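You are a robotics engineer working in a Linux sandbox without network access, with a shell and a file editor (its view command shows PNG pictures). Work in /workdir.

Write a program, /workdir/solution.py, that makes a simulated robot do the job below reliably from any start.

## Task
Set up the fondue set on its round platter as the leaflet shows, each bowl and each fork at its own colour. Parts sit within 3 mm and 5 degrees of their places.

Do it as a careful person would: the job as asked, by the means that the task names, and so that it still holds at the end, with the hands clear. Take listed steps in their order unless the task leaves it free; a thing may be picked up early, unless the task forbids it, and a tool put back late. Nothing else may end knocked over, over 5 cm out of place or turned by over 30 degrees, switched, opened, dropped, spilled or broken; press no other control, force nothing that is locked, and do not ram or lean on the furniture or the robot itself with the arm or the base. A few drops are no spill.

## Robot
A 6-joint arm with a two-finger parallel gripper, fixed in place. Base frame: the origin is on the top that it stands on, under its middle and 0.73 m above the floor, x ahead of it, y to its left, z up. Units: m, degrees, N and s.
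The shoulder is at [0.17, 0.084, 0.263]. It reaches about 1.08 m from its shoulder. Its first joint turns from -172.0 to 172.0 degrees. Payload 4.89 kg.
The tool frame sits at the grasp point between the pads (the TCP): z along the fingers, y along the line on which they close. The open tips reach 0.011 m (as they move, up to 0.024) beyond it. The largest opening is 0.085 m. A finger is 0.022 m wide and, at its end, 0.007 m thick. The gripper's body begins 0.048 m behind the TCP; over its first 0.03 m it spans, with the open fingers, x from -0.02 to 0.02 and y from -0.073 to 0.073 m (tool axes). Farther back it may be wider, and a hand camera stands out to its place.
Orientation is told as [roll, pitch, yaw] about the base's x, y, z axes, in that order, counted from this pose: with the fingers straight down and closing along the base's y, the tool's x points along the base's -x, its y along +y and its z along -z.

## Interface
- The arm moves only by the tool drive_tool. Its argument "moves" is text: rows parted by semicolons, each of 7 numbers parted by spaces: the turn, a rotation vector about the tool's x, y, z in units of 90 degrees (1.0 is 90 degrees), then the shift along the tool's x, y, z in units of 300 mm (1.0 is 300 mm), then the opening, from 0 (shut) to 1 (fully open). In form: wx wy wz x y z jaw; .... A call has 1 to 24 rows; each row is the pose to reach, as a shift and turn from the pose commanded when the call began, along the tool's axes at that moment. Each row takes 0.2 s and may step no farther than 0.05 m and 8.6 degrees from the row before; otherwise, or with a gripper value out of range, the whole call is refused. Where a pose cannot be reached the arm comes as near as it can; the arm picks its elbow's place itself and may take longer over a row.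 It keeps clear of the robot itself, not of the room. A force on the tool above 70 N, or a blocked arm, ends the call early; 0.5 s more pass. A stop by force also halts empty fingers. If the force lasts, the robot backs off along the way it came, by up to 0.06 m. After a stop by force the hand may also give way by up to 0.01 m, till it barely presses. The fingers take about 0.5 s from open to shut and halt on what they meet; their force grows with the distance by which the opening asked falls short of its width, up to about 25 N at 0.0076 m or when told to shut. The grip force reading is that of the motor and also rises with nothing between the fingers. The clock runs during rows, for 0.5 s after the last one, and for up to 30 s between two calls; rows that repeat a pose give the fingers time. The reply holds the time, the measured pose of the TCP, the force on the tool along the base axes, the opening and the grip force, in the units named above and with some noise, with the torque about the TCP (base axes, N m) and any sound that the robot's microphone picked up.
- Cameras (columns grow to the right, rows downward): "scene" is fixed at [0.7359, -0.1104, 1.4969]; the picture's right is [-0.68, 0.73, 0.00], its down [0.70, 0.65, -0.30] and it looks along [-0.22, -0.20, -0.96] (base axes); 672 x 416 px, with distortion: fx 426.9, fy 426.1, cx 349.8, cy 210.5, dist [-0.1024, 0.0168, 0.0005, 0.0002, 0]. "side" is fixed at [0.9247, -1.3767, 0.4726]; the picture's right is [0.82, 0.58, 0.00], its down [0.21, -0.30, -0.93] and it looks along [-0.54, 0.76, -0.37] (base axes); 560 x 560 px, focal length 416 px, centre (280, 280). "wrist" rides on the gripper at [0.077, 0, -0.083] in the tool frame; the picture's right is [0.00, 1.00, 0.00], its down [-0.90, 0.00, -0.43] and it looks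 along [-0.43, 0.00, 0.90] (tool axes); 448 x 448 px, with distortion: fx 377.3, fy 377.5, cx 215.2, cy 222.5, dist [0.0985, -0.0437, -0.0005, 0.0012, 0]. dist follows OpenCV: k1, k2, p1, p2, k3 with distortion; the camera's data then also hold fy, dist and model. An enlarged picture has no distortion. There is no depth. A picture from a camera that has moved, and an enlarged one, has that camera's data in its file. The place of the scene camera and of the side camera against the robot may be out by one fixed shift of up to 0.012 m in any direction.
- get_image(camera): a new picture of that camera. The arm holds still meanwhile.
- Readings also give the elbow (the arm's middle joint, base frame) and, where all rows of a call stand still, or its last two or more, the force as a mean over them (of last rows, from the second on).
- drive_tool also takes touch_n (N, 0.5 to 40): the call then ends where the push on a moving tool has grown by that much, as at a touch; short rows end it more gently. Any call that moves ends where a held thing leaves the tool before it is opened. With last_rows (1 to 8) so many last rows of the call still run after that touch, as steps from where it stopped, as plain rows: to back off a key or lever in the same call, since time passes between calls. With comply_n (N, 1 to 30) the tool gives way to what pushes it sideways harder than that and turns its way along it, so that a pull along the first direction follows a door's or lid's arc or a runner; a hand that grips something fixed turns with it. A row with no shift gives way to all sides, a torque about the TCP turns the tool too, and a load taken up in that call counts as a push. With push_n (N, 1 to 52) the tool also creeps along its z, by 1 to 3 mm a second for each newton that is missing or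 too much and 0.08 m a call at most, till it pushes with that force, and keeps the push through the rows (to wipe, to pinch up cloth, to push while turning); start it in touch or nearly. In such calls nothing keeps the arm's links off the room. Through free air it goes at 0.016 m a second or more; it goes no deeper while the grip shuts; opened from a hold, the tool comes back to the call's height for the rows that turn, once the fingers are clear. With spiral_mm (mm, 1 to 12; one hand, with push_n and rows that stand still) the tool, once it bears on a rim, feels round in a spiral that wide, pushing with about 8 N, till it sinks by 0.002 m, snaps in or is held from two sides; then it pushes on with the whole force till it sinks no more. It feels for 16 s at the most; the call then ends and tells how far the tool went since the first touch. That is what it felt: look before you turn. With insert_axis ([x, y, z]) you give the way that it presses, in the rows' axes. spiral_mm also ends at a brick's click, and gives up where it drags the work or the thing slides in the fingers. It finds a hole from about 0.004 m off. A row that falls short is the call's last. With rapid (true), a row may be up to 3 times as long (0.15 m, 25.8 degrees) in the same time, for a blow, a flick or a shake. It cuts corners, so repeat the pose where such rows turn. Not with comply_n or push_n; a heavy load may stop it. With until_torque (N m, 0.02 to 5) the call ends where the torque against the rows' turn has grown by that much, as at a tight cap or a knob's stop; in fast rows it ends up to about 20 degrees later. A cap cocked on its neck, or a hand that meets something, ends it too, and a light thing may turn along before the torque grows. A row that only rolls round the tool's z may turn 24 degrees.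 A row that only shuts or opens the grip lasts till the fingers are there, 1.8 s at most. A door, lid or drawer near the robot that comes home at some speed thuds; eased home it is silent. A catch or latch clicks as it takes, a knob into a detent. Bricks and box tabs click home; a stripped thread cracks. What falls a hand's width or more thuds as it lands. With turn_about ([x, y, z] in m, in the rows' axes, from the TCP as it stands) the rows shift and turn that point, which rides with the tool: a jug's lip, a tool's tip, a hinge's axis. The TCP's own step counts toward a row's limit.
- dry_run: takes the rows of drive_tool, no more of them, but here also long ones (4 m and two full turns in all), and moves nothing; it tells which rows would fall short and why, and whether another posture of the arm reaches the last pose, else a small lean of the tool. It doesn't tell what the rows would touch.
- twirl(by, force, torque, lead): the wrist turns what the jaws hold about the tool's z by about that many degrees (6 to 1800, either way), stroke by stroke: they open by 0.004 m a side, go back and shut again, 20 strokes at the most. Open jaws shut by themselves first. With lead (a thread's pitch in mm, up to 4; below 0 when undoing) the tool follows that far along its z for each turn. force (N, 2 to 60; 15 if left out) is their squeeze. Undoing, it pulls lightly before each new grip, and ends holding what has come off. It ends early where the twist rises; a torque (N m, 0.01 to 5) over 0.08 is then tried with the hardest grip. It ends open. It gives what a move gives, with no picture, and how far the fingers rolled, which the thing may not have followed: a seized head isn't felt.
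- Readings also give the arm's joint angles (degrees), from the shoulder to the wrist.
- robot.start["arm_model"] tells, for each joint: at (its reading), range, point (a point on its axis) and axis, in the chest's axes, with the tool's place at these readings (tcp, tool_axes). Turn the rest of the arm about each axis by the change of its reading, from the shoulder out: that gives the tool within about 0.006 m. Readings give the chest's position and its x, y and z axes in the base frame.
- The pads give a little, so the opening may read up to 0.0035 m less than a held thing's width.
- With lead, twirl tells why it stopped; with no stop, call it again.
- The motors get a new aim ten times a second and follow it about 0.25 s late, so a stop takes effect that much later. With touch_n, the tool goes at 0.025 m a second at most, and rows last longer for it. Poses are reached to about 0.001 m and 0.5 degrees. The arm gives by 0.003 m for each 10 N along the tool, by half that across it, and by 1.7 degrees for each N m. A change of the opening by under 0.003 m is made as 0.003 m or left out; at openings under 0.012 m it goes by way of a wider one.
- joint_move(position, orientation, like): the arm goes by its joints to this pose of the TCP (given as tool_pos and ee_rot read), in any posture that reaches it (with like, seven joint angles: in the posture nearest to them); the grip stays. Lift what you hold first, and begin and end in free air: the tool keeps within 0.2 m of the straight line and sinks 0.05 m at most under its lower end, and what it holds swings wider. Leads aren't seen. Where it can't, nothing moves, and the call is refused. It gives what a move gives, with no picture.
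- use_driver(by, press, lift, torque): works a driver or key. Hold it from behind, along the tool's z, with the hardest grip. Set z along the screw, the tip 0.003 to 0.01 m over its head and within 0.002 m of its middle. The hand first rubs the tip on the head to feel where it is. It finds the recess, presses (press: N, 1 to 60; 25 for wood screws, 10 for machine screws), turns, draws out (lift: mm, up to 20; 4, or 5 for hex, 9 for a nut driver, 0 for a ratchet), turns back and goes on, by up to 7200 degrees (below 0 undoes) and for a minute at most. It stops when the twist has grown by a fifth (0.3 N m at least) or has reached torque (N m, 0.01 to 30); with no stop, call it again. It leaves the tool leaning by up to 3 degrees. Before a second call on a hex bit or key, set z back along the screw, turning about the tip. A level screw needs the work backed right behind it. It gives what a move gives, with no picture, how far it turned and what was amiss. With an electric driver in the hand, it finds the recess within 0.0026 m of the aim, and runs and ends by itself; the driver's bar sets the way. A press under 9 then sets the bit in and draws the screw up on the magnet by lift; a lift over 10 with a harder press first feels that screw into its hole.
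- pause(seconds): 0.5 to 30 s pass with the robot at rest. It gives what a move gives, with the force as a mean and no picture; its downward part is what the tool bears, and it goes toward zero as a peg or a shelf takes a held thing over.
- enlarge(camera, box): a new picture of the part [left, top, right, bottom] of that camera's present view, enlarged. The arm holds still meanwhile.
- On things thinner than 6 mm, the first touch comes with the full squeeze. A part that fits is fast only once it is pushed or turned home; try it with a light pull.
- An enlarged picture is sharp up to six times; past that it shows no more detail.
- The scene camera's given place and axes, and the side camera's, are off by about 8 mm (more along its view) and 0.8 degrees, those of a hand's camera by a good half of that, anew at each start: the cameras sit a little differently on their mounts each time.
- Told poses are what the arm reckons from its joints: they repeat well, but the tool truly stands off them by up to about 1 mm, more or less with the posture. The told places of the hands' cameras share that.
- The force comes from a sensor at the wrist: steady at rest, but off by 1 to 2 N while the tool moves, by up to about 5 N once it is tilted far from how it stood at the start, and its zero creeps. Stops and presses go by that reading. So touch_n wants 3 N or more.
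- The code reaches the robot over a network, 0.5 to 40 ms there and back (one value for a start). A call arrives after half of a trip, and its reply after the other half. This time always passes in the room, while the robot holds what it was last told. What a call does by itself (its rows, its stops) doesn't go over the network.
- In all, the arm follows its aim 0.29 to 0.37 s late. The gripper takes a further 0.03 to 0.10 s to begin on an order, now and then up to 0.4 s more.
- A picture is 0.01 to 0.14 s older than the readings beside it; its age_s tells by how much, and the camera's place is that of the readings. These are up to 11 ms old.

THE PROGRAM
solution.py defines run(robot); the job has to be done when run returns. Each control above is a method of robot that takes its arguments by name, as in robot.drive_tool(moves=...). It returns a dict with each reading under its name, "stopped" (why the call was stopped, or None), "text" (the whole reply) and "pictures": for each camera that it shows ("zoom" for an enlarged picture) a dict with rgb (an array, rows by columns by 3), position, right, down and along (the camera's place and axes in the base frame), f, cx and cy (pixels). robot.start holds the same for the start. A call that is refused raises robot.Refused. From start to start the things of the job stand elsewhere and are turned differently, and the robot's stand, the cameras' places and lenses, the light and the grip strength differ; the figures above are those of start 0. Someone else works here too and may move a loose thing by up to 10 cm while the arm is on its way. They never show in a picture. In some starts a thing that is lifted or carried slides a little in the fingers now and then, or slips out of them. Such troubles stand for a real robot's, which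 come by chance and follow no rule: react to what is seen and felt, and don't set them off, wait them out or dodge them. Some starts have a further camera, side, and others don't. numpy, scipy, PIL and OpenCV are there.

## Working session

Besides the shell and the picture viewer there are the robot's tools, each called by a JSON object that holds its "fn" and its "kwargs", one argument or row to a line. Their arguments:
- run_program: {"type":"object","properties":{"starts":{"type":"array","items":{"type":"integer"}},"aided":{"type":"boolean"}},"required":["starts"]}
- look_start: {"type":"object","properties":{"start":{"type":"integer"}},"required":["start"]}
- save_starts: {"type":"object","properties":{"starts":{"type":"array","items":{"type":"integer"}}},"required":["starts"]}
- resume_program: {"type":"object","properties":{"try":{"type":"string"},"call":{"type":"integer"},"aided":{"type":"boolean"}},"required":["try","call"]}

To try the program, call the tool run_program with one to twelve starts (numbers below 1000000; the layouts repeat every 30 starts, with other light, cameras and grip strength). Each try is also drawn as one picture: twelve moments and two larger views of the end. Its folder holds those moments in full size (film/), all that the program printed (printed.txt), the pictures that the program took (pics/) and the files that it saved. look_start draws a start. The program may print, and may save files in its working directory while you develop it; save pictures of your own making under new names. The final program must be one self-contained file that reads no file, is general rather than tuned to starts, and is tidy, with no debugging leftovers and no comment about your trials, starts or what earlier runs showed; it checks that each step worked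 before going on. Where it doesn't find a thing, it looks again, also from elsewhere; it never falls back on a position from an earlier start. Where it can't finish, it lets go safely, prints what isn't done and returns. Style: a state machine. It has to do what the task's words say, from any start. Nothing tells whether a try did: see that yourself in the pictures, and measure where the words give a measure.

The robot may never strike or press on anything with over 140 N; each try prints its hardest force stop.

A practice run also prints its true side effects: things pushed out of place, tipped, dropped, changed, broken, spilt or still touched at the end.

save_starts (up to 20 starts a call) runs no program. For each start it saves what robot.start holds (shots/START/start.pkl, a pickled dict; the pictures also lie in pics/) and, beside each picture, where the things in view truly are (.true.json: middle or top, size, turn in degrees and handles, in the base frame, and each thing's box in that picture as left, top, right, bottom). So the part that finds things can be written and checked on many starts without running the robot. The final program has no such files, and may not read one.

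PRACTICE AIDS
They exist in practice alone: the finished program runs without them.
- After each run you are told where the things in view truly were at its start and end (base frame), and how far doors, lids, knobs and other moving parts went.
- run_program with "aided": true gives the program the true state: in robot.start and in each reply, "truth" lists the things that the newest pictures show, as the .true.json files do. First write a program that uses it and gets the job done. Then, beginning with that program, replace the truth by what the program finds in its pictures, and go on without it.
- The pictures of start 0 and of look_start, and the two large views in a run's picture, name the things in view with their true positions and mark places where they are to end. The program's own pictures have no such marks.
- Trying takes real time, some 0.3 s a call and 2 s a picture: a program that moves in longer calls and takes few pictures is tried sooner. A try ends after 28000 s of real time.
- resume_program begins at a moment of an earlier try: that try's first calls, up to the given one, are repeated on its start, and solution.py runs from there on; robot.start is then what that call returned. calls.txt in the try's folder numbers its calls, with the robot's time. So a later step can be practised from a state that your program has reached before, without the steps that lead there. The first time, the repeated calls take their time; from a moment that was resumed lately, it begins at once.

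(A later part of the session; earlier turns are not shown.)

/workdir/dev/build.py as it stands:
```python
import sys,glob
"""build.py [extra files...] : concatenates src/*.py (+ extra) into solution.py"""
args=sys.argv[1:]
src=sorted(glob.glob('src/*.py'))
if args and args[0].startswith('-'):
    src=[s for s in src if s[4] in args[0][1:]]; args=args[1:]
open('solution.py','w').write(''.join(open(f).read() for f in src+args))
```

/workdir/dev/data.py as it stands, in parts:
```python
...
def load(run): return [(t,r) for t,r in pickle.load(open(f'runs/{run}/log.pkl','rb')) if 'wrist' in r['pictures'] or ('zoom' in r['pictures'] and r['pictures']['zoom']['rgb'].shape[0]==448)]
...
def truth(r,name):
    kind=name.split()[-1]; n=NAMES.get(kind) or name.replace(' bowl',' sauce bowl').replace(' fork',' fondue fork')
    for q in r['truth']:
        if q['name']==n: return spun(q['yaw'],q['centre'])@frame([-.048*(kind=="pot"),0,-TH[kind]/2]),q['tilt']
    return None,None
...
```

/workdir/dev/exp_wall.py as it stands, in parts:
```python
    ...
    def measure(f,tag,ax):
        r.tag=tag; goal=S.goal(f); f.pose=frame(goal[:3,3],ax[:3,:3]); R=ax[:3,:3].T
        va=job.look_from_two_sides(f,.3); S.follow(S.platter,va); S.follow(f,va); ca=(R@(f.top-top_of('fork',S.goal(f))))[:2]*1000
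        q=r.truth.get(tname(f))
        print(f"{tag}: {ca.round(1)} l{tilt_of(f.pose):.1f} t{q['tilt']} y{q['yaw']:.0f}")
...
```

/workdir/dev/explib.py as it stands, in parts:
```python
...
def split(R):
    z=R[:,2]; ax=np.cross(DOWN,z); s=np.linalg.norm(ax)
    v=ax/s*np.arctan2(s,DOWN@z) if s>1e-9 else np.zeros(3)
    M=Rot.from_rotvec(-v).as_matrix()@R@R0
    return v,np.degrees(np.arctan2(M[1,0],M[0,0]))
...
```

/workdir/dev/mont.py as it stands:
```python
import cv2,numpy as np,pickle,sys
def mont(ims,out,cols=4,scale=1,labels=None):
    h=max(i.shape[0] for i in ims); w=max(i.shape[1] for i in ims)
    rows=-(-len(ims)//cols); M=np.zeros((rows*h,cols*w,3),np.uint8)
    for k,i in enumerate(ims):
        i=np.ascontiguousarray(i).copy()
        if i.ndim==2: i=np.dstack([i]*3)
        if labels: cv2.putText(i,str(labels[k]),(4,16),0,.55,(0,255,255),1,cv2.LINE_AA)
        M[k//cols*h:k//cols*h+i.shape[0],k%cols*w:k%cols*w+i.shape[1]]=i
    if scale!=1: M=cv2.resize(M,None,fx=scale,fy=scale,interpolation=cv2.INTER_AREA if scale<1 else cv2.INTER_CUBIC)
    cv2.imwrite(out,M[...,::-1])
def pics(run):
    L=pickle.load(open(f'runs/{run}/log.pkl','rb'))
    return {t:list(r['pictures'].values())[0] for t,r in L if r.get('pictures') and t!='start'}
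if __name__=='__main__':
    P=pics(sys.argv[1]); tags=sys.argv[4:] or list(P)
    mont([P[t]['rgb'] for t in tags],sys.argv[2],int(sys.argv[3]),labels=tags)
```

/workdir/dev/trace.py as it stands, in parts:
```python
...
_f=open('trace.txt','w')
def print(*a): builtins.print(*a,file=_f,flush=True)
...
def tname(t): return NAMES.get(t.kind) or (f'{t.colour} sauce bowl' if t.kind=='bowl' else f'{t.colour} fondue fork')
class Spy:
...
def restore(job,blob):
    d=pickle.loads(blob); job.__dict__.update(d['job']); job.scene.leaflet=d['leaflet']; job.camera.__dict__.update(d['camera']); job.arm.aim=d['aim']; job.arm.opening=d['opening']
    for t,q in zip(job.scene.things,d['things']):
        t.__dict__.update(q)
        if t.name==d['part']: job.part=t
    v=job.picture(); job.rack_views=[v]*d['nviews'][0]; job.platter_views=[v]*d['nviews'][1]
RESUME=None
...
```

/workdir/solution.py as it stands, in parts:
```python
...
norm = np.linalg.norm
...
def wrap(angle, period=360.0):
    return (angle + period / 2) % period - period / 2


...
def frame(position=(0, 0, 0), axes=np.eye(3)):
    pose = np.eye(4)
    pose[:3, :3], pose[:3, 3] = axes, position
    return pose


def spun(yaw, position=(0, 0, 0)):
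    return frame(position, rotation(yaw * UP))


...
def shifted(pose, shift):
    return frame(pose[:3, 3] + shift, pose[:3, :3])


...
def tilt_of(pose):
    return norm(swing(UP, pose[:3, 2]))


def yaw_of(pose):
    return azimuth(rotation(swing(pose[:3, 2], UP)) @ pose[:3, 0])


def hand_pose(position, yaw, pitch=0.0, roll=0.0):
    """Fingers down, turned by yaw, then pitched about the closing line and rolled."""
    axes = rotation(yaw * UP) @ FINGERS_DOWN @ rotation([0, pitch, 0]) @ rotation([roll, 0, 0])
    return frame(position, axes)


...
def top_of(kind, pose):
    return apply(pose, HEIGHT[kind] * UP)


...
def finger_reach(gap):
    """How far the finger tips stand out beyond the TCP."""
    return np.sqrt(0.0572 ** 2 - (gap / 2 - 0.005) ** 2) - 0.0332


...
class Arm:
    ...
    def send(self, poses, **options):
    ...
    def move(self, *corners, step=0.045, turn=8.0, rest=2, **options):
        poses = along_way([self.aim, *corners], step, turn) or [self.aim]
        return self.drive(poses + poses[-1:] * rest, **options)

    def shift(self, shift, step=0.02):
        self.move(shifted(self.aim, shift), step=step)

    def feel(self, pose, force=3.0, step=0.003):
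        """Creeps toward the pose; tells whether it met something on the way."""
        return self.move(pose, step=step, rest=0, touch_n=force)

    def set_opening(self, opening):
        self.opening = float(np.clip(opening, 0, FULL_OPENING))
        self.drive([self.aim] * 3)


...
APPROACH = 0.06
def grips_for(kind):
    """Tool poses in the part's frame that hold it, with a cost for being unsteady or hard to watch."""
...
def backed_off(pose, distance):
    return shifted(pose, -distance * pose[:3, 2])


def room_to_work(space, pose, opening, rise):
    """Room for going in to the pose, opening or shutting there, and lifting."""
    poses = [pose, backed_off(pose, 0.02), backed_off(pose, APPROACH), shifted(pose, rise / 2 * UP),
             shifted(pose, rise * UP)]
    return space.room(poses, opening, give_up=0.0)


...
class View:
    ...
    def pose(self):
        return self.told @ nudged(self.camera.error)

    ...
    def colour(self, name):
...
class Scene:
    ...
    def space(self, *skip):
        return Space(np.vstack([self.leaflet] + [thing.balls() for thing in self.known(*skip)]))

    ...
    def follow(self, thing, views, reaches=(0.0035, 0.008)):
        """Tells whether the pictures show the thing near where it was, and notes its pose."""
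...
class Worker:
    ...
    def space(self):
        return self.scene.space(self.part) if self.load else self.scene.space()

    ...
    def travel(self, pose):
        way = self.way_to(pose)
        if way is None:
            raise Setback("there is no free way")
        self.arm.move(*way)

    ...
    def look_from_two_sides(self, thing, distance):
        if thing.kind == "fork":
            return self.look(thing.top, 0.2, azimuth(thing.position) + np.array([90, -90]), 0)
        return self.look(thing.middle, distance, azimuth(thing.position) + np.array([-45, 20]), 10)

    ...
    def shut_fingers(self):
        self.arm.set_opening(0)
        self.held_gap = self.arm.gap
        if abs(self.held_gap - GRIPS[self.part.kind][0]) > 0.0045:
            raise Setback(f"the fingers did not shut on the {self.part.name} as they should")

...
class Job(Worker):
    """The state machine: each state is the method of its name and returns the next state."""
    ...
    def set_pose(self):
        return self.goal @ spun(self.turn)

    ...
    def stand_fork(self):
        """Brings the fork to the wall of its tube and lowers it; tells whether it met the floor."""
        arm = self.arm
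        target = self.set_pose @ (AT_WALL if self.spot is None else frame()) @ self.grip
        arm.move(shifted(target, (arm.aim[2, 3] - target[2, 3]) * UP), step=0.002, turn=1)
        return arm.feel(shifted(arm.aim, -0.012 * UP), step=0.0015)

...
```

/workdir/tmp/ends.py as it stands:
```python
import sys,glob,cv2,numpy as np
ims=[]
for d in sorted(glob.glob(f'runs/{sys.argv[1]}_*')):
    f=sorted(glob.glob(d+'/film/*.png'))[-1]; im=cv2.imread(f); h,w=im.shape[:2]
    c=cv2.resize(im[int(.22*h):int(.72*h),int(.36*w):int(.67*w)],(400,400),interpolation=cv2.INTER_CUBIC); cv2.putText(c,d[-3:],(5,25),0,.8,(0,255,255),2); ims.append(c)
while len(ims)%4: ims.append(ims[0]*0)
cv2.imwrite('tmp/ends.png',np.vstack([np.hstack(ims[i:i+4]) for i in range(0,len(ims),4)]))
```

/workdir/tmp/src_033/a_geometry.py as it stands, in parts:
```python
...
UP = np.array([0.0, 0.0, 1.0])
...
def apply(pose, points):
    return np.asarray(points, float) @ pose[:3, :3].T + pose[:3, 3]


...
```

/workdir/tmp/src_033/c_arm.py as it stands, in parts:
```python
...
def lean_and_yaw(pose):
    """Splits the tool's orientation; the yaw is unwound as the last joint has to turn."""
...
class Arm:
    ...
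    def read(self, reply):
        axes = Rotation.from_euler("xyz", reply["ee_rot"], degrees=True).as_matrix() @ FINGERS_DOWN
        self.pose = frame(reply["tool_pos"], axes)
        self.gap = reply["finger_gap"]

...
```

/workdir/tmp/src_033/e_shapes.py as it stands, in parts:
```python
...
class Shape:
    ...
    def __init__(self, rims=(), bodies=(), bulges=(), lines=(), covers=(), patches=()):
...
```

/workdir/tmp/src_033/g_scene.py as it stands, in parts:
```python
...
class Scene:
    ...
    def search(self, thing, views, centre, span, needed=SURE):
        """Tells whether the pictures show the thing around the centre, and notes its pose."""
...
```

View /workdir/tmp/ends.png

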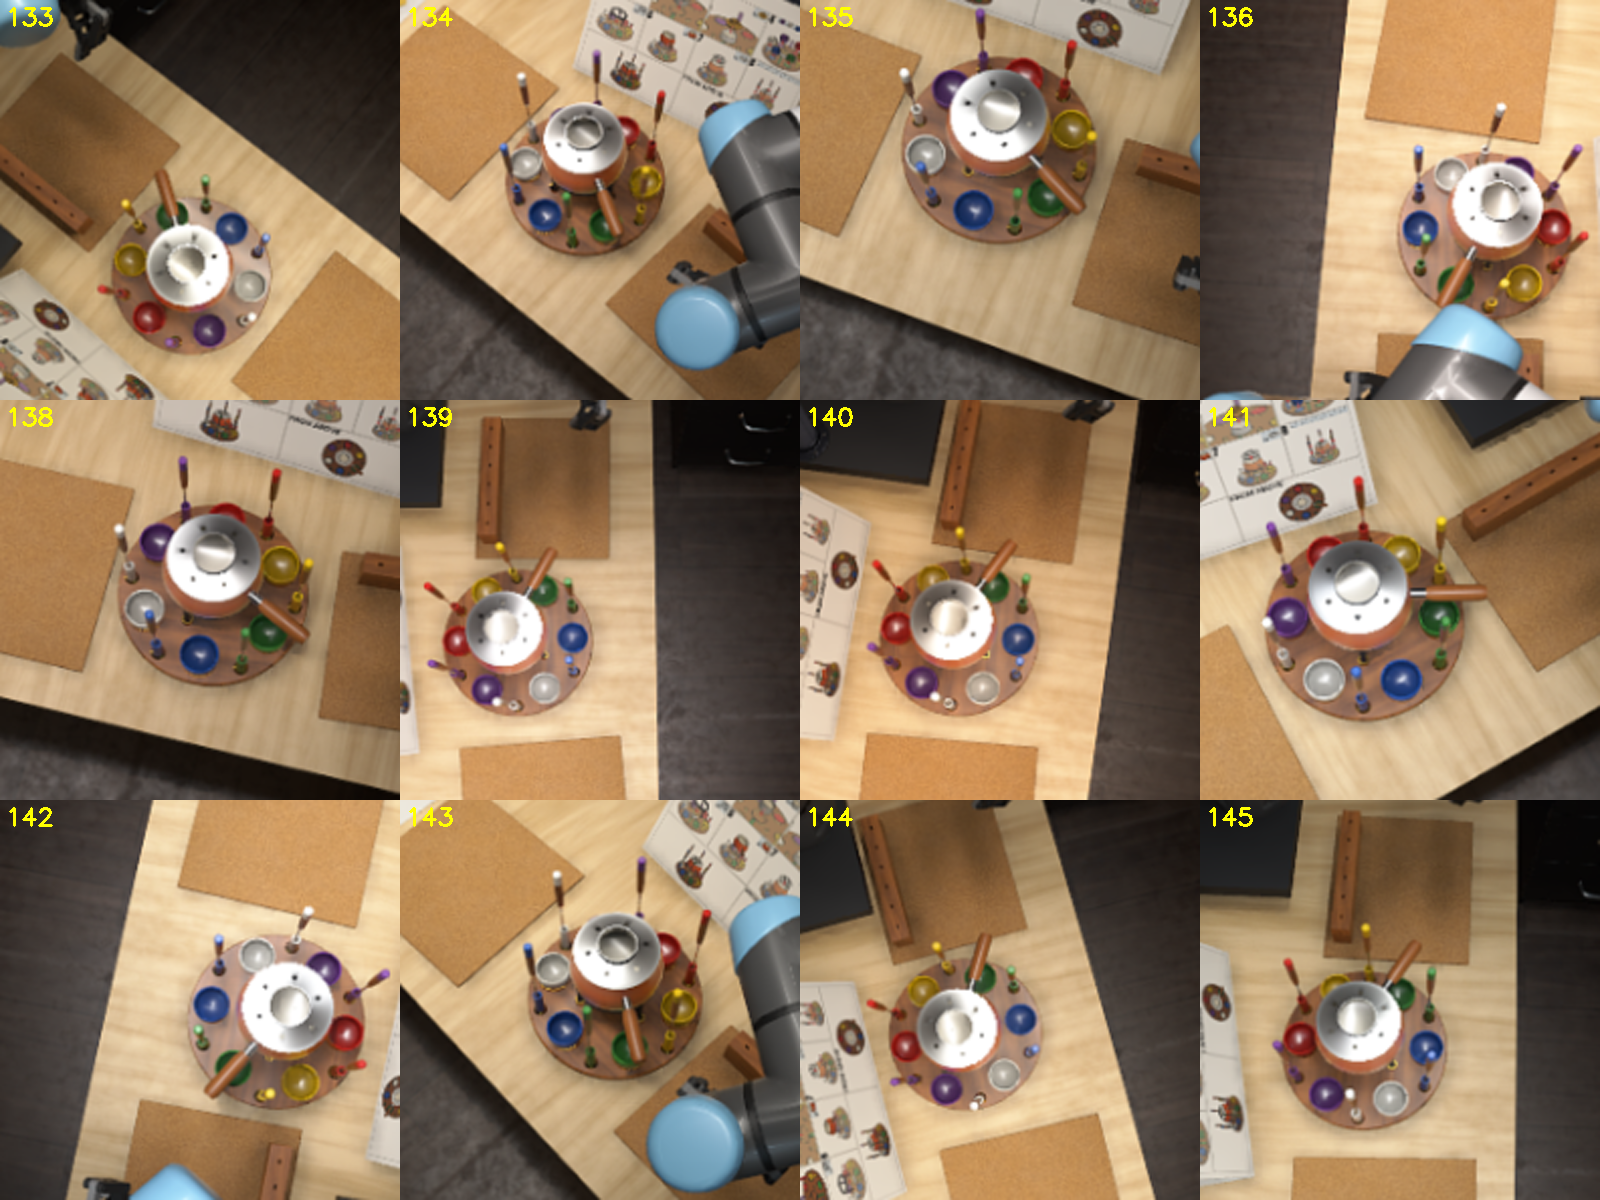

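```bash
cd /workdir
cat > tmp/rel.py <<'E'
exec(open('dev/data.py').read())
import re,os
for run in sorted(glob.glob('runs/031_*')):
    name=os.path.basename(run); states=pickle.load(open(run+'/states.pkl','rb'))
    L=[l for l in open(run+'/trace.txt') if 'fork [' in l]
    for i,l in enumerate(L):
        if ' RELEASE' not in l or 'vs truth' not in l: continue
        def parse(l):
            n=int(l.split()[0]); st=l.split()[1]; col=re.search(r'(\w+) fork',l)[1]
            return n,st,col,np.array(re.search(r'vs truth \[([^\]]*)\]',l)[1].split(),float),int(re.search(r' t(\d+)\]',l)[1])
        a,b=parse(L[i-1]),parse(l)
        def after(n,st):
            k=[j for j,s in enumerate(states) if s[0]==n and s[1]==st][0]; d=pickle.loads(states[k+1][2])
            return d,[t for t in d['things'] if t['name']==b[2]+' fork'][0]['pose']
        d0,p0=after(a[0],a[1]); d1,p1=after(b[0],b[1])
        c0=apply(p0,.115*UP)*1e3-a[3]; c1=apply(p1,.115*UP)*1e3-b[3]
        w=p1[:3,1]; o=p1[:3,3]*1e3
        e=re.search(r'err \[ *([\d.]+)',L[i+1])
        lean=lean_and_yaw(d0['aim'])[0]
        print(name[-3:],b[2][:3],a[1][:3],'wall %+d'%round(w[0]),'pitch %3d'%lean[1],'before %.1f,%.1f t%d'%((c0-o)@w,(c0-o)@p1[:3,0],a[4]),'after %.1f,%.1f t%d'%((c1-o)@w,(c1-o)@p1[:3,0],b[4]),'cap',e and e[1], '<<' if e and float(e[1])>4.8 else '')
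E
python3 tmp/rel.py > tmp/rel.txt; grep -c . tmp/rel.txt; grep "<<" tmp/rel.txt; grep -v "<<" tmp/rel.txt | awk '{print $5,$7,$NF}' | sort | awk '{k=$1" "$2; n[k]++; s[k]=s[k]" "$3} END{for(k in n) print k,n[k],":",s[k]}'; ls dev
```

```text
85
121 whi INS wall +1 pitch -14 before 3.9,-0.5 t0 after 5.8,-0.5 t2 cap 10.3 <<
123 blu INS wall +1 pitch -15 before 3.7,0.2 t0 after -6.4,0.0 t5 cap 16.8 <<
124 whi INS wall +1 pitch -15 before 2.1,-0.0 t0 after -7.9,0.2 t5 cap 16.9 <<
124 whi STR wall +1 pitch -15 before 1.8,0.1 t1 after 4.8,-0.0 t2 cap 9.9 <<
124 whi STR wall +1 pitch -15 before 1.7,0.1 t1 after 2.7,0.0 t1 cap 5. <<
124 whi STR wall +1 pitch -15 before 2.6,-0.0 t1 after 2.7,0.0 t1 cap 5. <<
124 red INS wall +1 pitch   0 before 1.4,-0.5 t1 after 3.4,0.5 t2 cap 8.3 <<
126 whi INS wall +1 pitch -14 before 2.5,-0.2 t0 after -6.6,-0.3 t5 cap 16.4 <<
127 gre INS wall +1 pitch   0 before 3.3,0.1 t1 after 8.3,0.8 t5 cap 16.8 <<
127 gre STR wall +1 pitch   0 before 3.0,0.2 t1 after 6.0,0.0 t3 cap 11.9 <<
127 gre STR wall +1 pitch   0 before 3.1,0.2 t1 after 8.1,0.9 t5 cap 16.9 <<
127 gre STR wall +1 pitch   0 before 3.3,0.0 t1 after 6.4,1.9 t3 cap 12.2 <<
127 red INS wall +1 pitch   0 before 4.3,0.3 t1 after 4.3,0.2 t1 cap 5.5 <<
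127 blu INS wall +1 pitch -14 before 3.3,0.2 t1 after 4.3,0.2 t1 cap 5.1 <<
128 red INS wall -1 pitch  15 before 3.5,1.0 t1 after 7.5,1.1 t5 cap 16.4 <<
128 red STR wall -1 pitch  15 before 3.2,0.1 t1 after 6.2,1.2 t3 cap 11.8 <<
128 red STR wall -1 pitch  15 before 3.4,-0.0 t1 after 5.5,1.1 t3 cap 10.6 <<
128 red STR wall -1 pitch  15 before 3.2,1.1 t1 after 5.2,1.1 t2 cap 9.5 <<
128 red STR wall -1 pitch  15 before 3.3,1.0 t1 after 3.3,1.0 t1 cap 5.1 <<
128 red STR wall -1 pitch  15 before 3.2,0.2 t1 after 4.1,1.3 t1 cap 6.2 <<
129 gre INS wall +1 pitch   0 before 4.1,1.1 t1 after 4.1,1.1 t1 cap 4.9 <<
131 gre INS wall +1 pitch   0 before 2.4,-1.4 t1 after 3.4,-0.4 t1 cap 6.3 <<
131 yel INS wall +1 pitch -15 before 2.7,-1.0 t1 after 2.7,-1.0 t1 cap 4.9 <<
131 blu INS wall +1 pitch   0 before 3.2,-0.5 t1 after 3.2,-0.5 t1 cap 6.7 <<
131 blu STR wall +1 pitch   0 before 2.2,-1.3 t1 after 4.2,-1.2 t2 cap 9.6 <<
131 blu STR wall +1 pitch   0 before 2.4,-0.5 t1 after 4.4,-0.5 t2 cap 9.6 <<
131 blu STR wall +1 pitch   0 before 2.4,-1.4 t1 after 4.4,-0.4 t2 cap 8.1 <<
-1 0 1 :  4.5
-1 14 2 :  2.9 3.4
-1 15 6 :  3.2 3.4 3.6 3.9 4. 4.7
+1 0 24 :  3.3 3.8 3.8 3.8 3.8 3.9 4.1 4.1 4.3 4.3 4.3 4.4 4.4 4.5 4.5 4.5 4.6 4.6 4.6 4.6 4.6 4.6 4.7 4.8
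+1 -14 14 :  2.8 2.9 3.7 3.7 3.7 3.9 4.2 4.2 4.3 4.4 4.6 4.6 4.6 4.6
+1 -15 9 :  2.1 3.2 3.5 3.7 4. 4. 4.1 4.2 4.5
+1 -16 2 :  3.7 4.4
build.py
bundle.py
data.py
endtruth.py
exp_fork.py
exp_wall.py
explib.py
fit.py
forkend.py
forkeval.py
forkset.py
m_plat.py
measure.py
mont.py
phys.py
prof.py
resume.py
spy.py
sub.py
summ.py
trace.py
```

```bash
cd /workdir && cat dev/exp_wall.py; sed -n '/green fork/p' runs/031_start127/trace.txt | cut -c1-170; python3 - <<'E'
import pickle
L=pickle.load(open('runs/031_start127/log.pkl','rb'))
for t,r in L[-60:-55]: print(t,{k:v for k,v in r.items() if k in('force','torque','text')})
E
```

```text
def run(robot):
    r=Spy(robot); job=r.job=Job.__new__(Job); Job.__init__(job,r); r.n=RESUME[0]; restore(job,RESUME[2]); arm,S=job.arm,job.scene
    N={t.name:t for t in S.things}
    def sync():
        d=[]
        for _ in range(3): arm.move(); d.append(arm.pose@inverse(arm.aim))
        arm.aim=frame(np.mean([(e@arm.aim)[:3,3] for e in d],0),rotation(np.mean([rotation_vector(e[:3,:3]) for e in d],0))@arm.aim[:3,:3])
    def measure(f,tag,ax):
        r.tag=tag; goal=S.goal(f); f.pose=frame(goal[:3,3],ax[:3,:3]); R=ax[:3,:3].T
        va=job.look_from_two_sides(f,.3); S.follow(S.platter,va); S.follow(f,va); ca=(R@(f.top-top_of('fork',S.goal(f))))[:2]*1000
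        q=r.truth.get(tname(f))
        print(f"{tag}: {ca.round(1)} l{tilt_of(f.pose):.1f} t{q['tilt']} y{q['yaw']:.0f}")
    try:
      for name,yaw0,trials in PLAN:
        f=N[name]; job.part=f; ax=spun(yaw_of(S.platter.pose)-90+yaw0); measure(f,'asis',ax)
        for k,(yaw,h,back,press) in enumerate(trials):
            goal=S.goal(f); cap=.2215*UP; grip=hand_pose(cap,0)
            P=f.pose@grip
            job.travel(backed_off(P,.06)); arm.set_opening(.025)
            if k%3==0: sync()
            arm.feel(P,5,.005); arm.set_opening(0)
            arm.shift(.004*UP,step=.002); ax=spun(yaw_of(S.platter.pose)-90+yaw)
            way=-ax[:3,0]
            def at(c,z): return frame(goal[:3,3]+z*UP+c*way,ax[:3,:3])@grip
            arm.move(at((h+back)/1000,.004),step=.002,turn=2)
            if back: arm.move(at(h/1000,.004))
            arm.feel(shifted(arm.aim,-.012*UP),step=.0015)
            if press: arm.shift(-press/1000*UP)
            arm.set_opening(.025); arm.move(backed_off(arm.aim,.06),step=.02)
            measure(f,f'y{yaw} h{h} b{back} p{press}',ax)
    except Exception: print(traceback.format_exc())
    _f.flush(); builtins.print(open('trace.txt').read())
PLAN=[('green fork',15,[(0,h,b,p) for h in (4,3.2,3.6) for b,p in ((0,0),(0,1),(.6,0),(.6,1),(0,0),(0,1),(.6,0),(.6,1))]+[(15,3.6,b,p) for b,p in ((0,0),(0,1),(.6,0),(.6,1))*2])]
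 351 CHOOSE    cpu 0.4 green fork [ 386.3 -247.8    8.2] t0.0 gap 24.8 [vs truth [-1.7  0.2  0.2] y0.0 t1]
 351 APPROACH  cpu 0.3 green fork [ 385.8 -247.4    8.1] t1.0 gap 24.8 [vs truth [-0.3  0.3  0.1] y0.0 t1] lean [-0. -0.] yaw -178
 354 GRASP     cpu 0.1 green fork [ 385.8 -247.4    8.1] t1.0 gap 12.2 [vs truth [-0.3  0.3  0.1] y0.0 t1]
 358 LIFT      cpu 0.2 green fork [ 384.6 -246.9   83. ] t1.3 gap 12.2 [vs truth [-0.8  0.8 -0.1] y0.0 t1]
 361 CARRY     cpu 0.6 green fork [ 378.1 -415.3  102. ] t0.3 gap 12.2 [vs truth [-0.5  0.5  0. ] y0.0 t0] lean [ 0. -0.] yaw -182
 366 INSERT    cpu 0.3 green fork [ 380.7 -416.8   89.5] t0.2 gap 12.2 [vs truth [-2.5 -0.4 67.5] y0.0 t1]
 373 RELEASE   cpu 0.0 green fork [ 379.7 -415.8   22. ] t0.0 gap 25.2 [vs truth [-8.3  1.2 -0. ] y0.0 t5]
 375 CHECK     cpu 0.7 green fork [ 378.  -415.1   22.6] t4.7 gap 24.8 [vs truth [-0.6  1.4  0.2] y0.0 t5] err [16.8  0.2  4.7  0. ] placed False
 381 STRAIGHTEN cpu 0.0 green fork [ 378.  -415.1   22.6] t4.7 gap 12.2 [vs truth [4.4 0.4 0.2] y0.0 t1]
 387 RELEASE   cpu 0.0 green fork [ 380.  -415.7   22.1] t0.0 gap 24.8 [vs truth [-6.   0.3  0.1] y0.0 t3]
 389 CHECK     cpu 0.7 green fork [ 378.9 -415.9   22.6] t3.2 gap 24.8 [vs truth [-0.6 -0.   0.4] y0.0 t3] err [11.9  0.2  3.2  0. ] placed False
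 395 STRAIGHTEN cpu 0.0 green fork [ 378.9 -415.9   22.6] t3.2 gap 12.2 [vs truth [ 2.4 -0.   0.4] y0.0 t1]
 401 RELEASE   cpu 0.0 green fork [ 379.9 -415.7   22. ] t0.0 gap 24.8 [vs truth [-8.1  1.3  0. ] y0.0 t5]
 403 CHECK     cpu 0.7 green fork [ 377.4 -415.6   22.9] t4.8 gap 24.8 [vs truth [-1.   1.   0.5] y0.0 t5] err [16.9  0.1  4.8  0. ] placed False
 409 STRAIGHTEN cpu 0.0 green fork [ 377.4 -415.6   22.9] t4.8 gap 12.2 [vs truth [ 4.  -0.   0.5] y0.0 t1]
 415 RELEASE   cpu 0.0 green fork [ 379.7 -415.8   22.1] t0.0 gap 24.8 [vs truth [-6.3  2.2  0.1] y0.0 t3]
 417 CHECK     cpu 0.7 green fork [ 378.7 -415.5   22.7] t3.3 gap 24.8 [vs truth [-0.8  0.9  0.5] y0.0 t3] err [12.2  0.2  3.3  0. ] placed False
 423 STRAIGHTEN cpu 0.0 green fork [ 378.7 -415.5   22.7] t3.3 gap 12.2 [vs truth [ 2.2 -1.1  0.5] y0.0 t1]
 429 RELEASE   cpu 0.0 green fork [ 379.8 -415.7   22.1] t0.0 gap 24.8 [vs truth [-3.2  0.3  0.1] y0.0 t1]
 431 CHECK     cpu 0.7 green fork [ 379.9 -416.6   22.4] t1.2 gap 24.8 [vs truth [-0.8  0.   0.4] y0.0 t1] err [4.6 0.4 1.2 0. ] placed True
448_white fork_LIFT {'text': '5.61 times; it has an f, cx and cy of its own'}
449_white fork_CARRY {'text': 'taken'}
450_white fork_CARRY {'text': '5.61 times; it has an f, cx and cy of its own'}
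451_white fork_CARRY {'text': '5.61 times; it has an f, cx and cy of its own'}
453_white fork_CARRY {'text': 'taken'}
```

```bash
cd /workdir && grep -n "cap\b\|handle" src/e_shapes.py | head -20; grep -n "def hand_pose" -A8 src/a_geometry.py; tail -12 runs/031_start127/trace.txt | cut -c1-150
```

```text
142:    handle=Shape(rims=HANDLE_RIMS, covers=[(0.2283, 0, 0.0056)]),
143:    cap=Shape(rims=HANDLE_RIMS[:3], bodies=[(frame(), [(0.0060, 0.200), (0.0060, 0.226)])], patches=CAP),
87:def hand_pose(position, yaw, pitch=0.0, roll=0.0):
88-    """Fingers down, turned by yaw, then pitched about the closing line and rolled."""
89-    axes = rotation(yaw * UP) @ FINGERS_DOWN @ rotation([0, pitch, 0]) @ rotation([roll, 0, 0])
90-    return frame(position, axes)
91-
92-
93-def circle(radius, count, centre=(0, 0, 0), start=0.0):
94-    a = start + np.arange(count) * 2 * np.pi / count
95-    return np.stack([radius * np.cos(a), radius * np.sin(a), 0 * a], 1) + centre
 570 CARRY     cpu 0.8 yellow fork [ 273.1 -348.9  102. ] t0.3 gap 12.2 [vs truth [-0.4  0.3 -0. ] y0.0 t0] lean [-0. -0.] yaw -183
 576 INSERT    cpu 0.3 yellow fork [ 275.4 -348.1   89.4] t0.5 gap 12.2 [vs truth [-2.5  0.2 67.4] y0.0 t1]
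 583 RELEASE   cpu 0.0 yellow fork [ 273.9 -347.7   22. ] t0.0 gap 24.8 [vs truth [-3.1  0.3  0. ] y0.0 t1]
 585 CHECK     cpu 0.7 yellow fork [ 274.3 -348.4   22.5] t1.0 gap 24.8 [vs truth [-0.8 -0.2  0.5] y0.0 t1] err [4.1 0.5 1.  0. ] placed True
 591 CHOOSE    cpu 0.0 
 591 SURVEY    cpu 3.1 doubt: white bowl
 595 SURVEY    cpu 0.3 doubt: 
 599 SURVEY    cpu 0.0 doubt: 
 599 CHOOSE    cpu 0.0 
 599 RETURN_RACK cpu 0.3 rack [ 196. -155.    0.] yaw 2.0 pulled -0.005
The fondue set is set up.
 610 FINISH    cpu 0.0 
```

```bash
cd /workdir && grep -n "HANDLE_RIMS =" -A3 src/e_shapes.py; grep -n "^CAP\|CAP =" -A2 src/e_shapes.py; sed -n 134,146p src/e_shapes.py
cat > dev/exp_nudge.py <<'E'
def run(robot):
    r=Spy(robot); job=r.job=Job.__new__(Job); Job.__init__(job,r); r.n=RESUME[0]; restore(job,RESUME[2]); arm,S=job.arm,job.scene
    N={t.name:t for t in S.things}
    def measure(f,tag,ax):
        r.tag=tag; goal=S.goal(f); f.pose=frame(goal[:3,3],ax[:3,:3]); R=ax[:3,:3].T
        va=job.look_from_two_sides(f,.3); S.follow(S.platter,va); S.follow(f,va); ca=(R@(f.top-top_of('fork',S.goal(f))))[:2]*1000
        q=r.truth.get(tname(f),dict(tilt=-1,yaw=0,centre=[0,0,0])); m=(R@(q['centre']-S.goal(f)[:3,3]))[:2]*1000
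        print(f"{f.colour} {tag}: cap {ca.round(1)} l{tilt_of(f.pose):.1f} t{q['tilt']} y{q['yaw']:.0f} mid {m.round(1)} calls {r.n}")
        return ca
    try:
      for name,trials in PLAN:
        f=N[name]; job.part=f; ax=spun(yaw_of(f.pose)); ca=measure(f,'asis',ax)
        for k,(far,c,depth) in enumerate(trials):
            goal=S.goal(f); side=np.sign(ca[1]); way=side*ax[:3,1]; slack=.0125-.006
            top=top_of('fork',goal)+(finger_reach(.025)-depth/1000)*UP
            sp=S.space(f)
            hand=max((hand_pose(top,yaw_of(ax)+y,p) for p in (0,15,-15) for y in (0,180)),key=lambda h:min(.012,room_to_work(sp,h,.025,.07))-abs(lean_and_yaw(h)[1]-lean_and_yaw(arm.aim)[1])/1e6-norm(lean_and_yaw(h)[0])/1e4)
            over=shifted(hand,(f.top-top_of('fork',goal))*[1,1,0])
            job.travel(shifted(over,.035*UP)); arm.set_opening(.025)
            if arm.feel(over,5,.005): print('met')
            arm.move(shifted(hand,(far/1000+slack)*way),step=.004,rest=1)
            arm.move(shifted(hand,-(c/1000+slack)*way),step=.002,rest=2)
            t=r.truth.get(tname(f),{}).get('tilt')
            arm.move(shifted(hand,-c/1000*way),shifted(hand,-c/1000*way+.04*UP),step=.01,rest=0)
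            ca=measure(f,f'far{far} c{c} d{depth} p{norm(lean_and_yaw(hand)[0]):.0f} t{t}',ax)
    except Exception: print(traceback.format_exc())
    _f.flush(); builtins.print(open('trace.txt').read())
PLAN=[(n+' fork',[(14,3.3,14)]*3+[(14,2.6,14)]*2) for n in ('green','blue','white','purple','red','yellow')]
E
cat > dev/mkexp.py <<'E'
import sys,pickle,os
run,call,state,exp=sys.argv[1],int(sys.argv[2]),sys.argv[3],sys.argv[4]
c=[s for s in pickle.load(open(f'runs/{run}/states.pkl','rb')) if s[0]==call and s[1]==state][0]
os.system(f'python3 dev/build.py dev/trace.py {exp}')
open('solution.py','a').write(f"RESUME={(*c,9999)!r}\n"); print(c[:2])
E
python3 dev/mkexp.py 031_start127 599 CHOOSE dev/exp_nudge.py
```

```text
97:HANDLE_RIMS = [(0.0045, 0.2304, ALL), (0.0061, 0.2284, ALL), (0.0060, 0.2057, NEAR), (0.0042, 0.142, NEAR)]
98-CAP = [(None, np.outer([0.212, 0.217, 0.222, 0.226], UP))]
99-SHAPES = dict(
100-    seat=Shape(SEAT_RIMS),
98:CAP = [(None, np.outer([0.212, 0.217, 0.222, 0.226], UP))]
99-SHAPES = dict(
100-    seat=Shape(SEAT_RIMS),
        patches=[("steel", circle(0.052, 12, 0.011 * UP, np.pi / 12))]),
    fork=Shape(
        rims=HANDLE_RIMS,
        bodies=[(frame(), [(0.0017, 0.040), (0.0017, 0.135)]),
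                (frame(), [(0.0050, 0.147), (0.0059, 0.180), (0.0060, 0.226)])],
        lines=TINES,
        covers=[(0.2283, 0, 0.0056), (0.18, 0, 0.0055), (0.146, 0, 0.004)],
        patches=CAP),
    handle=Shape(rims=HANDLE_RIMS, covers=[(0.2283, 0, 0.0056)]),
    cap=Shape(rims=HANDLE_RIMS[:3], bodies=[(frame(), [(0.0060, 0.200), (0.0060, 0.226)])], patches=CAP),
    tines=Shape(lines=TINES, bodies=[(frame(), [(0.0017, 0.040), (0.0017, 0.060)])]),
    rack=Shape(
        lines=[(rectangle(-0.017, 0.017, -0.132, 0.132, RACK_TOP), UP), (rectangle(*TRAY, TRAY_TOP)[:4], UP),
(599, 'CHOOSE')
```

{"fn": "resume_program", "kwargs": {
  "try": "031_start127",
  "call": 599,
  "aided": true
}}

```text
start 127: the program ran to its end; ended at 1790 s after 366 calls; force stops 0; side effects: none; picture: runs/034_start127/film.png
truly, at the start (base frame, m): fondue platter middle [0.268, -0.474, 0.041], turned 87.0 degrees; spirit burner middle [0.475, -0.131, 0.015], turned -75.0 degrees; burner top middle [0.307, -0.264, 0.02], turned 90.0 degrees; iron pot stand middle [0.372, -0.751, 0.052], turned 91.0 degrees; fondue pot middle [0.214, -0.813, 0.05], turned 91.0 degrees; splash ring middle [0.374, -0.912, 0.022], turned 91.0 degrees; red sauce bowl middle [0.307, -0.112, 0.026], turned 90.0 degrees; red fondue fork middle [0.2, -0.17, 0.123], turned 90.0 degrees; yellow sauce bowl middle [0.395, -0.188, 0.026], turned 90.0 degrees; yellow fondue fork middle [0.2, -0.05, 0.123], turned 90.0 degrees; green sauce bowl middle [0.278, -0.022, 0.026], turned 74.0 degrees; green fondue fork middle [0.2, -0.25, 0.123], turned 90.0 degrees; blue sauce bowl middle [0.395, -0.036, 0.026], turned 90.0 degrees; blue fondue fork middle [0.2, -0.09, 0.123], turned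 90.0 degrees; white sauce bowl middle [0.395, -0.112, 0.026], turned 90.0 degrees; white fondue fork middle [0.2, -0.13, 0.123], turned 90.0 degrees
truly, at the end (base frame, m): fondue platter middle [0.268, -0.474, 0.041], turned 87.0 degrees; spirit burner middle [0.269, -0.474, 0.037], turned -92.0 degrees; burner top middle [0.269, -0.474, 0.057], turned 87.0 degrees; iron pot stand middle [0.269, -0.474, 0.066], turned 87.0 degrees; fondue pot middle [0.295, -0.434, 0.145], turned 56.0 degrees; splash ring middle [0.268, -0.475, 0.195], turned 88.0 degrees; red sauce bowl middle [0.161, -0.469, 0.04], turned 13.0 degrees; red fondue fork middle [0.17, -0.406, 0.137], turned 87.0 degrees; yellow sauce bowl middle [0.219, -0.379, 0.04], turned 12.0 degrees; yellow fondue fork middle [0.282, -0.348, 0.137], turned 87.0 degrees; green sauce bowl middle [0.327, -0.383, 0.04], turned 57.0 degrees; green fondue fork middle [0.386, -0.416, 0.137], turned 87.0 degrees; blue sauce bowl middle [0.376, -0.479, 0.04], turned 88.0 degrees; blue fondue fork middle [0.372, -0.542, 0.137], turned 87.0 degrees; white sauce bowl middle [0.318, -0.571, 0.04], turned 132.0 degrees; white fondue fork middle [0.268, -0.6, 0.137], turned 87.0 degrees
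] l0.4 t0 y88 mid [ 0.4 -1.8] calls 649
green far14 c2.6 d14 p0 t0: cap [-0.3  9.7] l2.6 t2 y87 mid [-0.2  5.3] calls 660
blue asis: cap [0.1 4.2] l1.1 t1 y87 mid [0.4 3. ] calls 666
blue far14 c3.3 d14 p0 t1: cap [-0.1 -4.1] l0.6 t1 y87 mid [ 0.5 -2. ] calls 677
blue far14 c3.3 d14 p0 t0: cap [0.  9.9] l2.7 t2 y87 mid [0.2 6.1] calls 688
blue far14 c3.3 d14 p0 t1: cap [-0.1 -3.6] l0.2 t1 y88 mid [ 0.6 -2. ] calls 699
blue far14 c2.6 d14 p0 t0: cap [0.1 1.6] l0.2 t0 y87 mid [0.3 2.1] calls 710
blue far14 c2.6 d14 p0 t0: cap [-0. -3.] l0.3 t0 y87 mid [ 0.4 -1.8] calls 721
white asis: cap [0.1 4.8] l1.1 t1 y88 mid [0.6 3.9] calls 727
white far14 c3.3 d14 p0 t5: cap [  0.2 -16.7] l4.4 t5 y87 mid [ 1. -7.] calls 738
white far14 c3.3 d14 p0 t0: cap [  0.3 -16.6] l4.3 t5 y87 mid [ 0.9 -7. ] calls 749
white far14 c3.3 d14 p0 t2: cap [ 0.1 10.2] l2.6 t2 y87 mid [0.4 6. ] calls 760
white far14 c2.6 d14 p0 t0: cap [ 0.3 -9.6] l2.3 t2 y87 mid [ 0.9 -4.1] calls 771
white far14 c2.6 d14 p0 t0: cap [-0.  10.2] l2.6 t2 y87 mid [0.3 6.1] calls 782
purple asis: cap [-0.3  5. ] l1.0 t-1 y0 mid [524.  179.4] calls 788
purple far14 c3.3 d14 p0 tNone: cap [-0.2 -4.1] l0.8 t-1 y0 mid [523.9 179.4] calls 799
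purple far14 c3.3 d14 p0 tNone: cap [-0.4  3.3] l0.5 t-1 y0 mid [524.  179.3] calls 810
purple far14 c3.3 d14 p0 tNone: cap [-0.3 -2.8] l0.2 t-1 y0 mid [523.9 179.4] calls 821
purple far14 c2.6 d14 p0 tNone: cap [ -0.3 -16.7] l4.6 t-1 y0 mid [523.9 179.4] calls 832
purple far14 c2.6 d14 p0 tNone: cap [ -0.2 -16.7] l4.6 t-1 y0 mid [523.8 179.4] calls 843
red asis: cap [0.1 4.4] l0.4 t1 y88 mid [0.3 3.2] calls 849
red far14 c3.3 d14 p0 t1: cap [ 0.  -4.1] l1.0 t1 y87 mid [ 0.5 -2. ] calls 860
red far14 c3.3 d14 p0 t0: cap [ -0.1 -16.8] l4.4 t5 y88 mid [ 0.9 -6.9] calls 871
red far14 c3.3 d14 p0 t1: cap [-0.1  3.7] l0.7 t1 y88 mid [0.2 3.2] calls 882
red far14 c2.6 d14 p0 t0: cap [-0.2 16.8] l4.5 t5 y87 mid [0.1 8.2] calls 893
red far14 c2.6 d14 p0 t0: cap [-0.  16.9] l4.5 t5 y87 mid [0.1 8. ] calls 904
yellow asis: cap [-0.2  4.4] l1.1 t1 y88 mid [0.1 2.9] calls 910
yellow far14 c3.3 d14 p0 t0: cap [ 0.  16.3] l4.8 t5 y87 mid [0.9 8.1] calls 921
yellow far14 c3.3 d14 p0 t5: cap [  0.  -16.9] l4.6 t5 y87 mid [ 0.6 -6.8] calls 932
yellow far14 c3.3 d14 p0 t0: cap [ -0.1 -17. ] l4.6 t5 y87 mid [ 0.6 -7. ] calls 943
yellow far14 c2.6 d14 p0 t0: cap [-0.2 16.5] l4.9 t5 y87 mid [-0.1  7.9] calls 954
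yellow far14 c2.6 d14 p0 t0: cap [-0.3 16.4] l4.7 t5 y87 mid [-0.1  8. ] calls 965
```

```bash
cd /workdir; python3 dev/build.py && cmp solution.py tmp/solution_033.py && echo "clean build same as 033"; ls runs | tail -3
cat > dev/exp_shift.py <<'E'
def run(robot):
    global AT_WALL
    r=Spy(robot); job=r.job=Job.__new__(Job); Job.__init__(job,r); r.n=RESUME[0]; restore(job,RESUME[2]); arm,S=job.arm,job.scene
    N={t.name:t for t in S.things}; out=[]
    def wrench():
        rep=arm.send([arm.aim]*3); return np.r_[rep['force'],rep['torque']]
    try:
      for name,trials in PLAN:
        f=job.part=N[name]; job.spot=None; job.turn=round(wrap(yaw_of(f.pose)-yaw_of(S.goal(f)))/90)*90; sp=S.space(f)
        job.grip=max(grips_for('fork'),key=lambda g:min(.012,room_to_work(sp,job.set_pose@g[0],.025,.07))/.003-g[1]-abs(lean_and_yaw(job.set_pose@g[0])[1]+180)/240)[0]
        for h in trials:
            AT_WALL=frame((0,h/1000,0)); pose=f.pose@job.grip
            job.travel(backed_off(pose,APPROACH)); arm.set_opening(.025); arm.feel(pose,5,.005); job.shut_fingers(); arm.shift(.004*UP,step=.002); job.stand_fork()
            w1=wrench(); f.pose=job.set_pose; arm.set_opening(.025); w0=wrench(); arm.move(backed_off(arm.aim,APPROACH),step=.02)
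            va=job.look_from_two_sides(f,.3); S.follow(S.platter,va); S.follow(f,va); R=job.set_pose[:3,:3].T
            ca=(R@(f.top-top_of('fork',S.goal(f))))[:2]*1000; w=w1-w0
            q=r.truth.get(tname(f),dict(tilt=-1,yaw=0,centre=[0,0,0]))
            print(f"{f.colour[:3]} h{h} p{norm(lean_and_yaw(job.set_pose@job.grip)[0]):.0f} cap {ca.round(1)} t{q['tilt']} y{q['yaw']:.0f} F {(R@w[:3]).round(1)} T {(R@w[3:]).round(3)}")
    except Exception: print(traceback.format_exc())
    _f.flush(); builtins.print('see trace')
PLAN=[(n+' fork',[2.8,3.4,4.0]*4) for n in ('green','blue','white','purple','red','yellow')]
E
python3 dev/mkexp.py 031_start127 599 CHOOSE dev/exp_shift.py
```

```text
clean build same as 033
033_start144
033_start145
034_start127
(599, 'CHOOSE')
```

{"fn": "resume_program", "kwargs": {
  "try": "031_start127",
  "call": 599,
  "aided": true
}}

```text
start 127: the program ran to its end; ended at 3316 s after 1225 calls; force stops 0; side effects: none; picture: runs/035_start127/film.png
truly, at the start (base frame, m): fondue platter middle [0.268, -0.474, 0.041], turned 87.0 degrees; spirit burner middle [0.475, -0.131, 0.015], turned -75.0 degrees; burner top middle [0.307, -0.264, 0.02], turned 90.0 degrees; iron pot stand middle [0.372, -0.751, 0.052], turned 91.0 degrees; fondue pot middle [0.214, -0.813, 0.05], turned 91.0 degrees; splash ring middle [0.374, -0.912, 0.022], turned 91.0 degrees; red sauce bowl middle [0.307, -0.112, 0.026], turned 90.0 degrees; red fondue fork middle [0.2, -0.17, 0.123], turned 90.0 degrees; yellow sauce bowl middle [0.395, -0.188, 0.026], turned 90.0 degrees; yellow fondue fork middle [0.2, -0.05, 0.123], turned 90.0 degrees; green sauce bowl middle [0.278, -0.022, 0.026], turned 74.0 degrees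; green fondue fork middle [0.2, -0.25, 0.123], turned 90.0 degrees; blue sauce bowl middle [0.395, -0.036, 0.026], turned 90.0 degrees; blue fondue fork middle [0.2, -0.09, 0.123], turned 90.0 degrees; white sauce bowl middle [0.395, -0.112, 0.026], turned 90.0 degrees; white fondue fork middle [0.2, -0.13, 0.123], turned 90.0 degrees
truly, at the end (base frame, m): fondue platter middle [0.269, -0.474, 0.041], turned 87.0 degrees; spirit burner middle [0.27, -0.474, 0.037], turned -92.0 degrees; burner top middle [0.269, -0.474, 0.057], turned 87.0 degrees; iron pot stand middle [0.269, -0.474, 0.066], turned 87.0 degrees; fondue pot middle [0.295, -0.434, 0.145], turned 56.0 degrees; splash ring middle [0.268, -0.475, 0.195], turned 88.0 degrees; red sauce bowl middle [0.161, -0.47, 0.04], turned 13.0 degrees; red fondue fork middle [0.166, -0.406, 0.137], turned 87.0 degrees; yellow sauce bowl middle [0.219, -0.379, 0.04], turned 12.0 degrees; yellow fondue fork middle [0.277, -0.348, 0.137], turned 85.0 degrees; green sauce bowl middle [0.327, -0.383, 0.04], turned 57.0 degrees; green fondue fork middle [0.388, -0.416, 0.137], turned 81.0 degrees; blue sauce bowl middle [0.376, -0.479, 0.04], turned 88.0 degrees; blue fondue fork middle [0.379, -0.543, 0.137], turned 72.0 degrees; white sauce bowl middle [0.319, -0.571, 0.04], turned 132.0 degrees; white fondue fork middle [0.266, -0.6, 0.137], turned 90.0 degrees
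see trace
```

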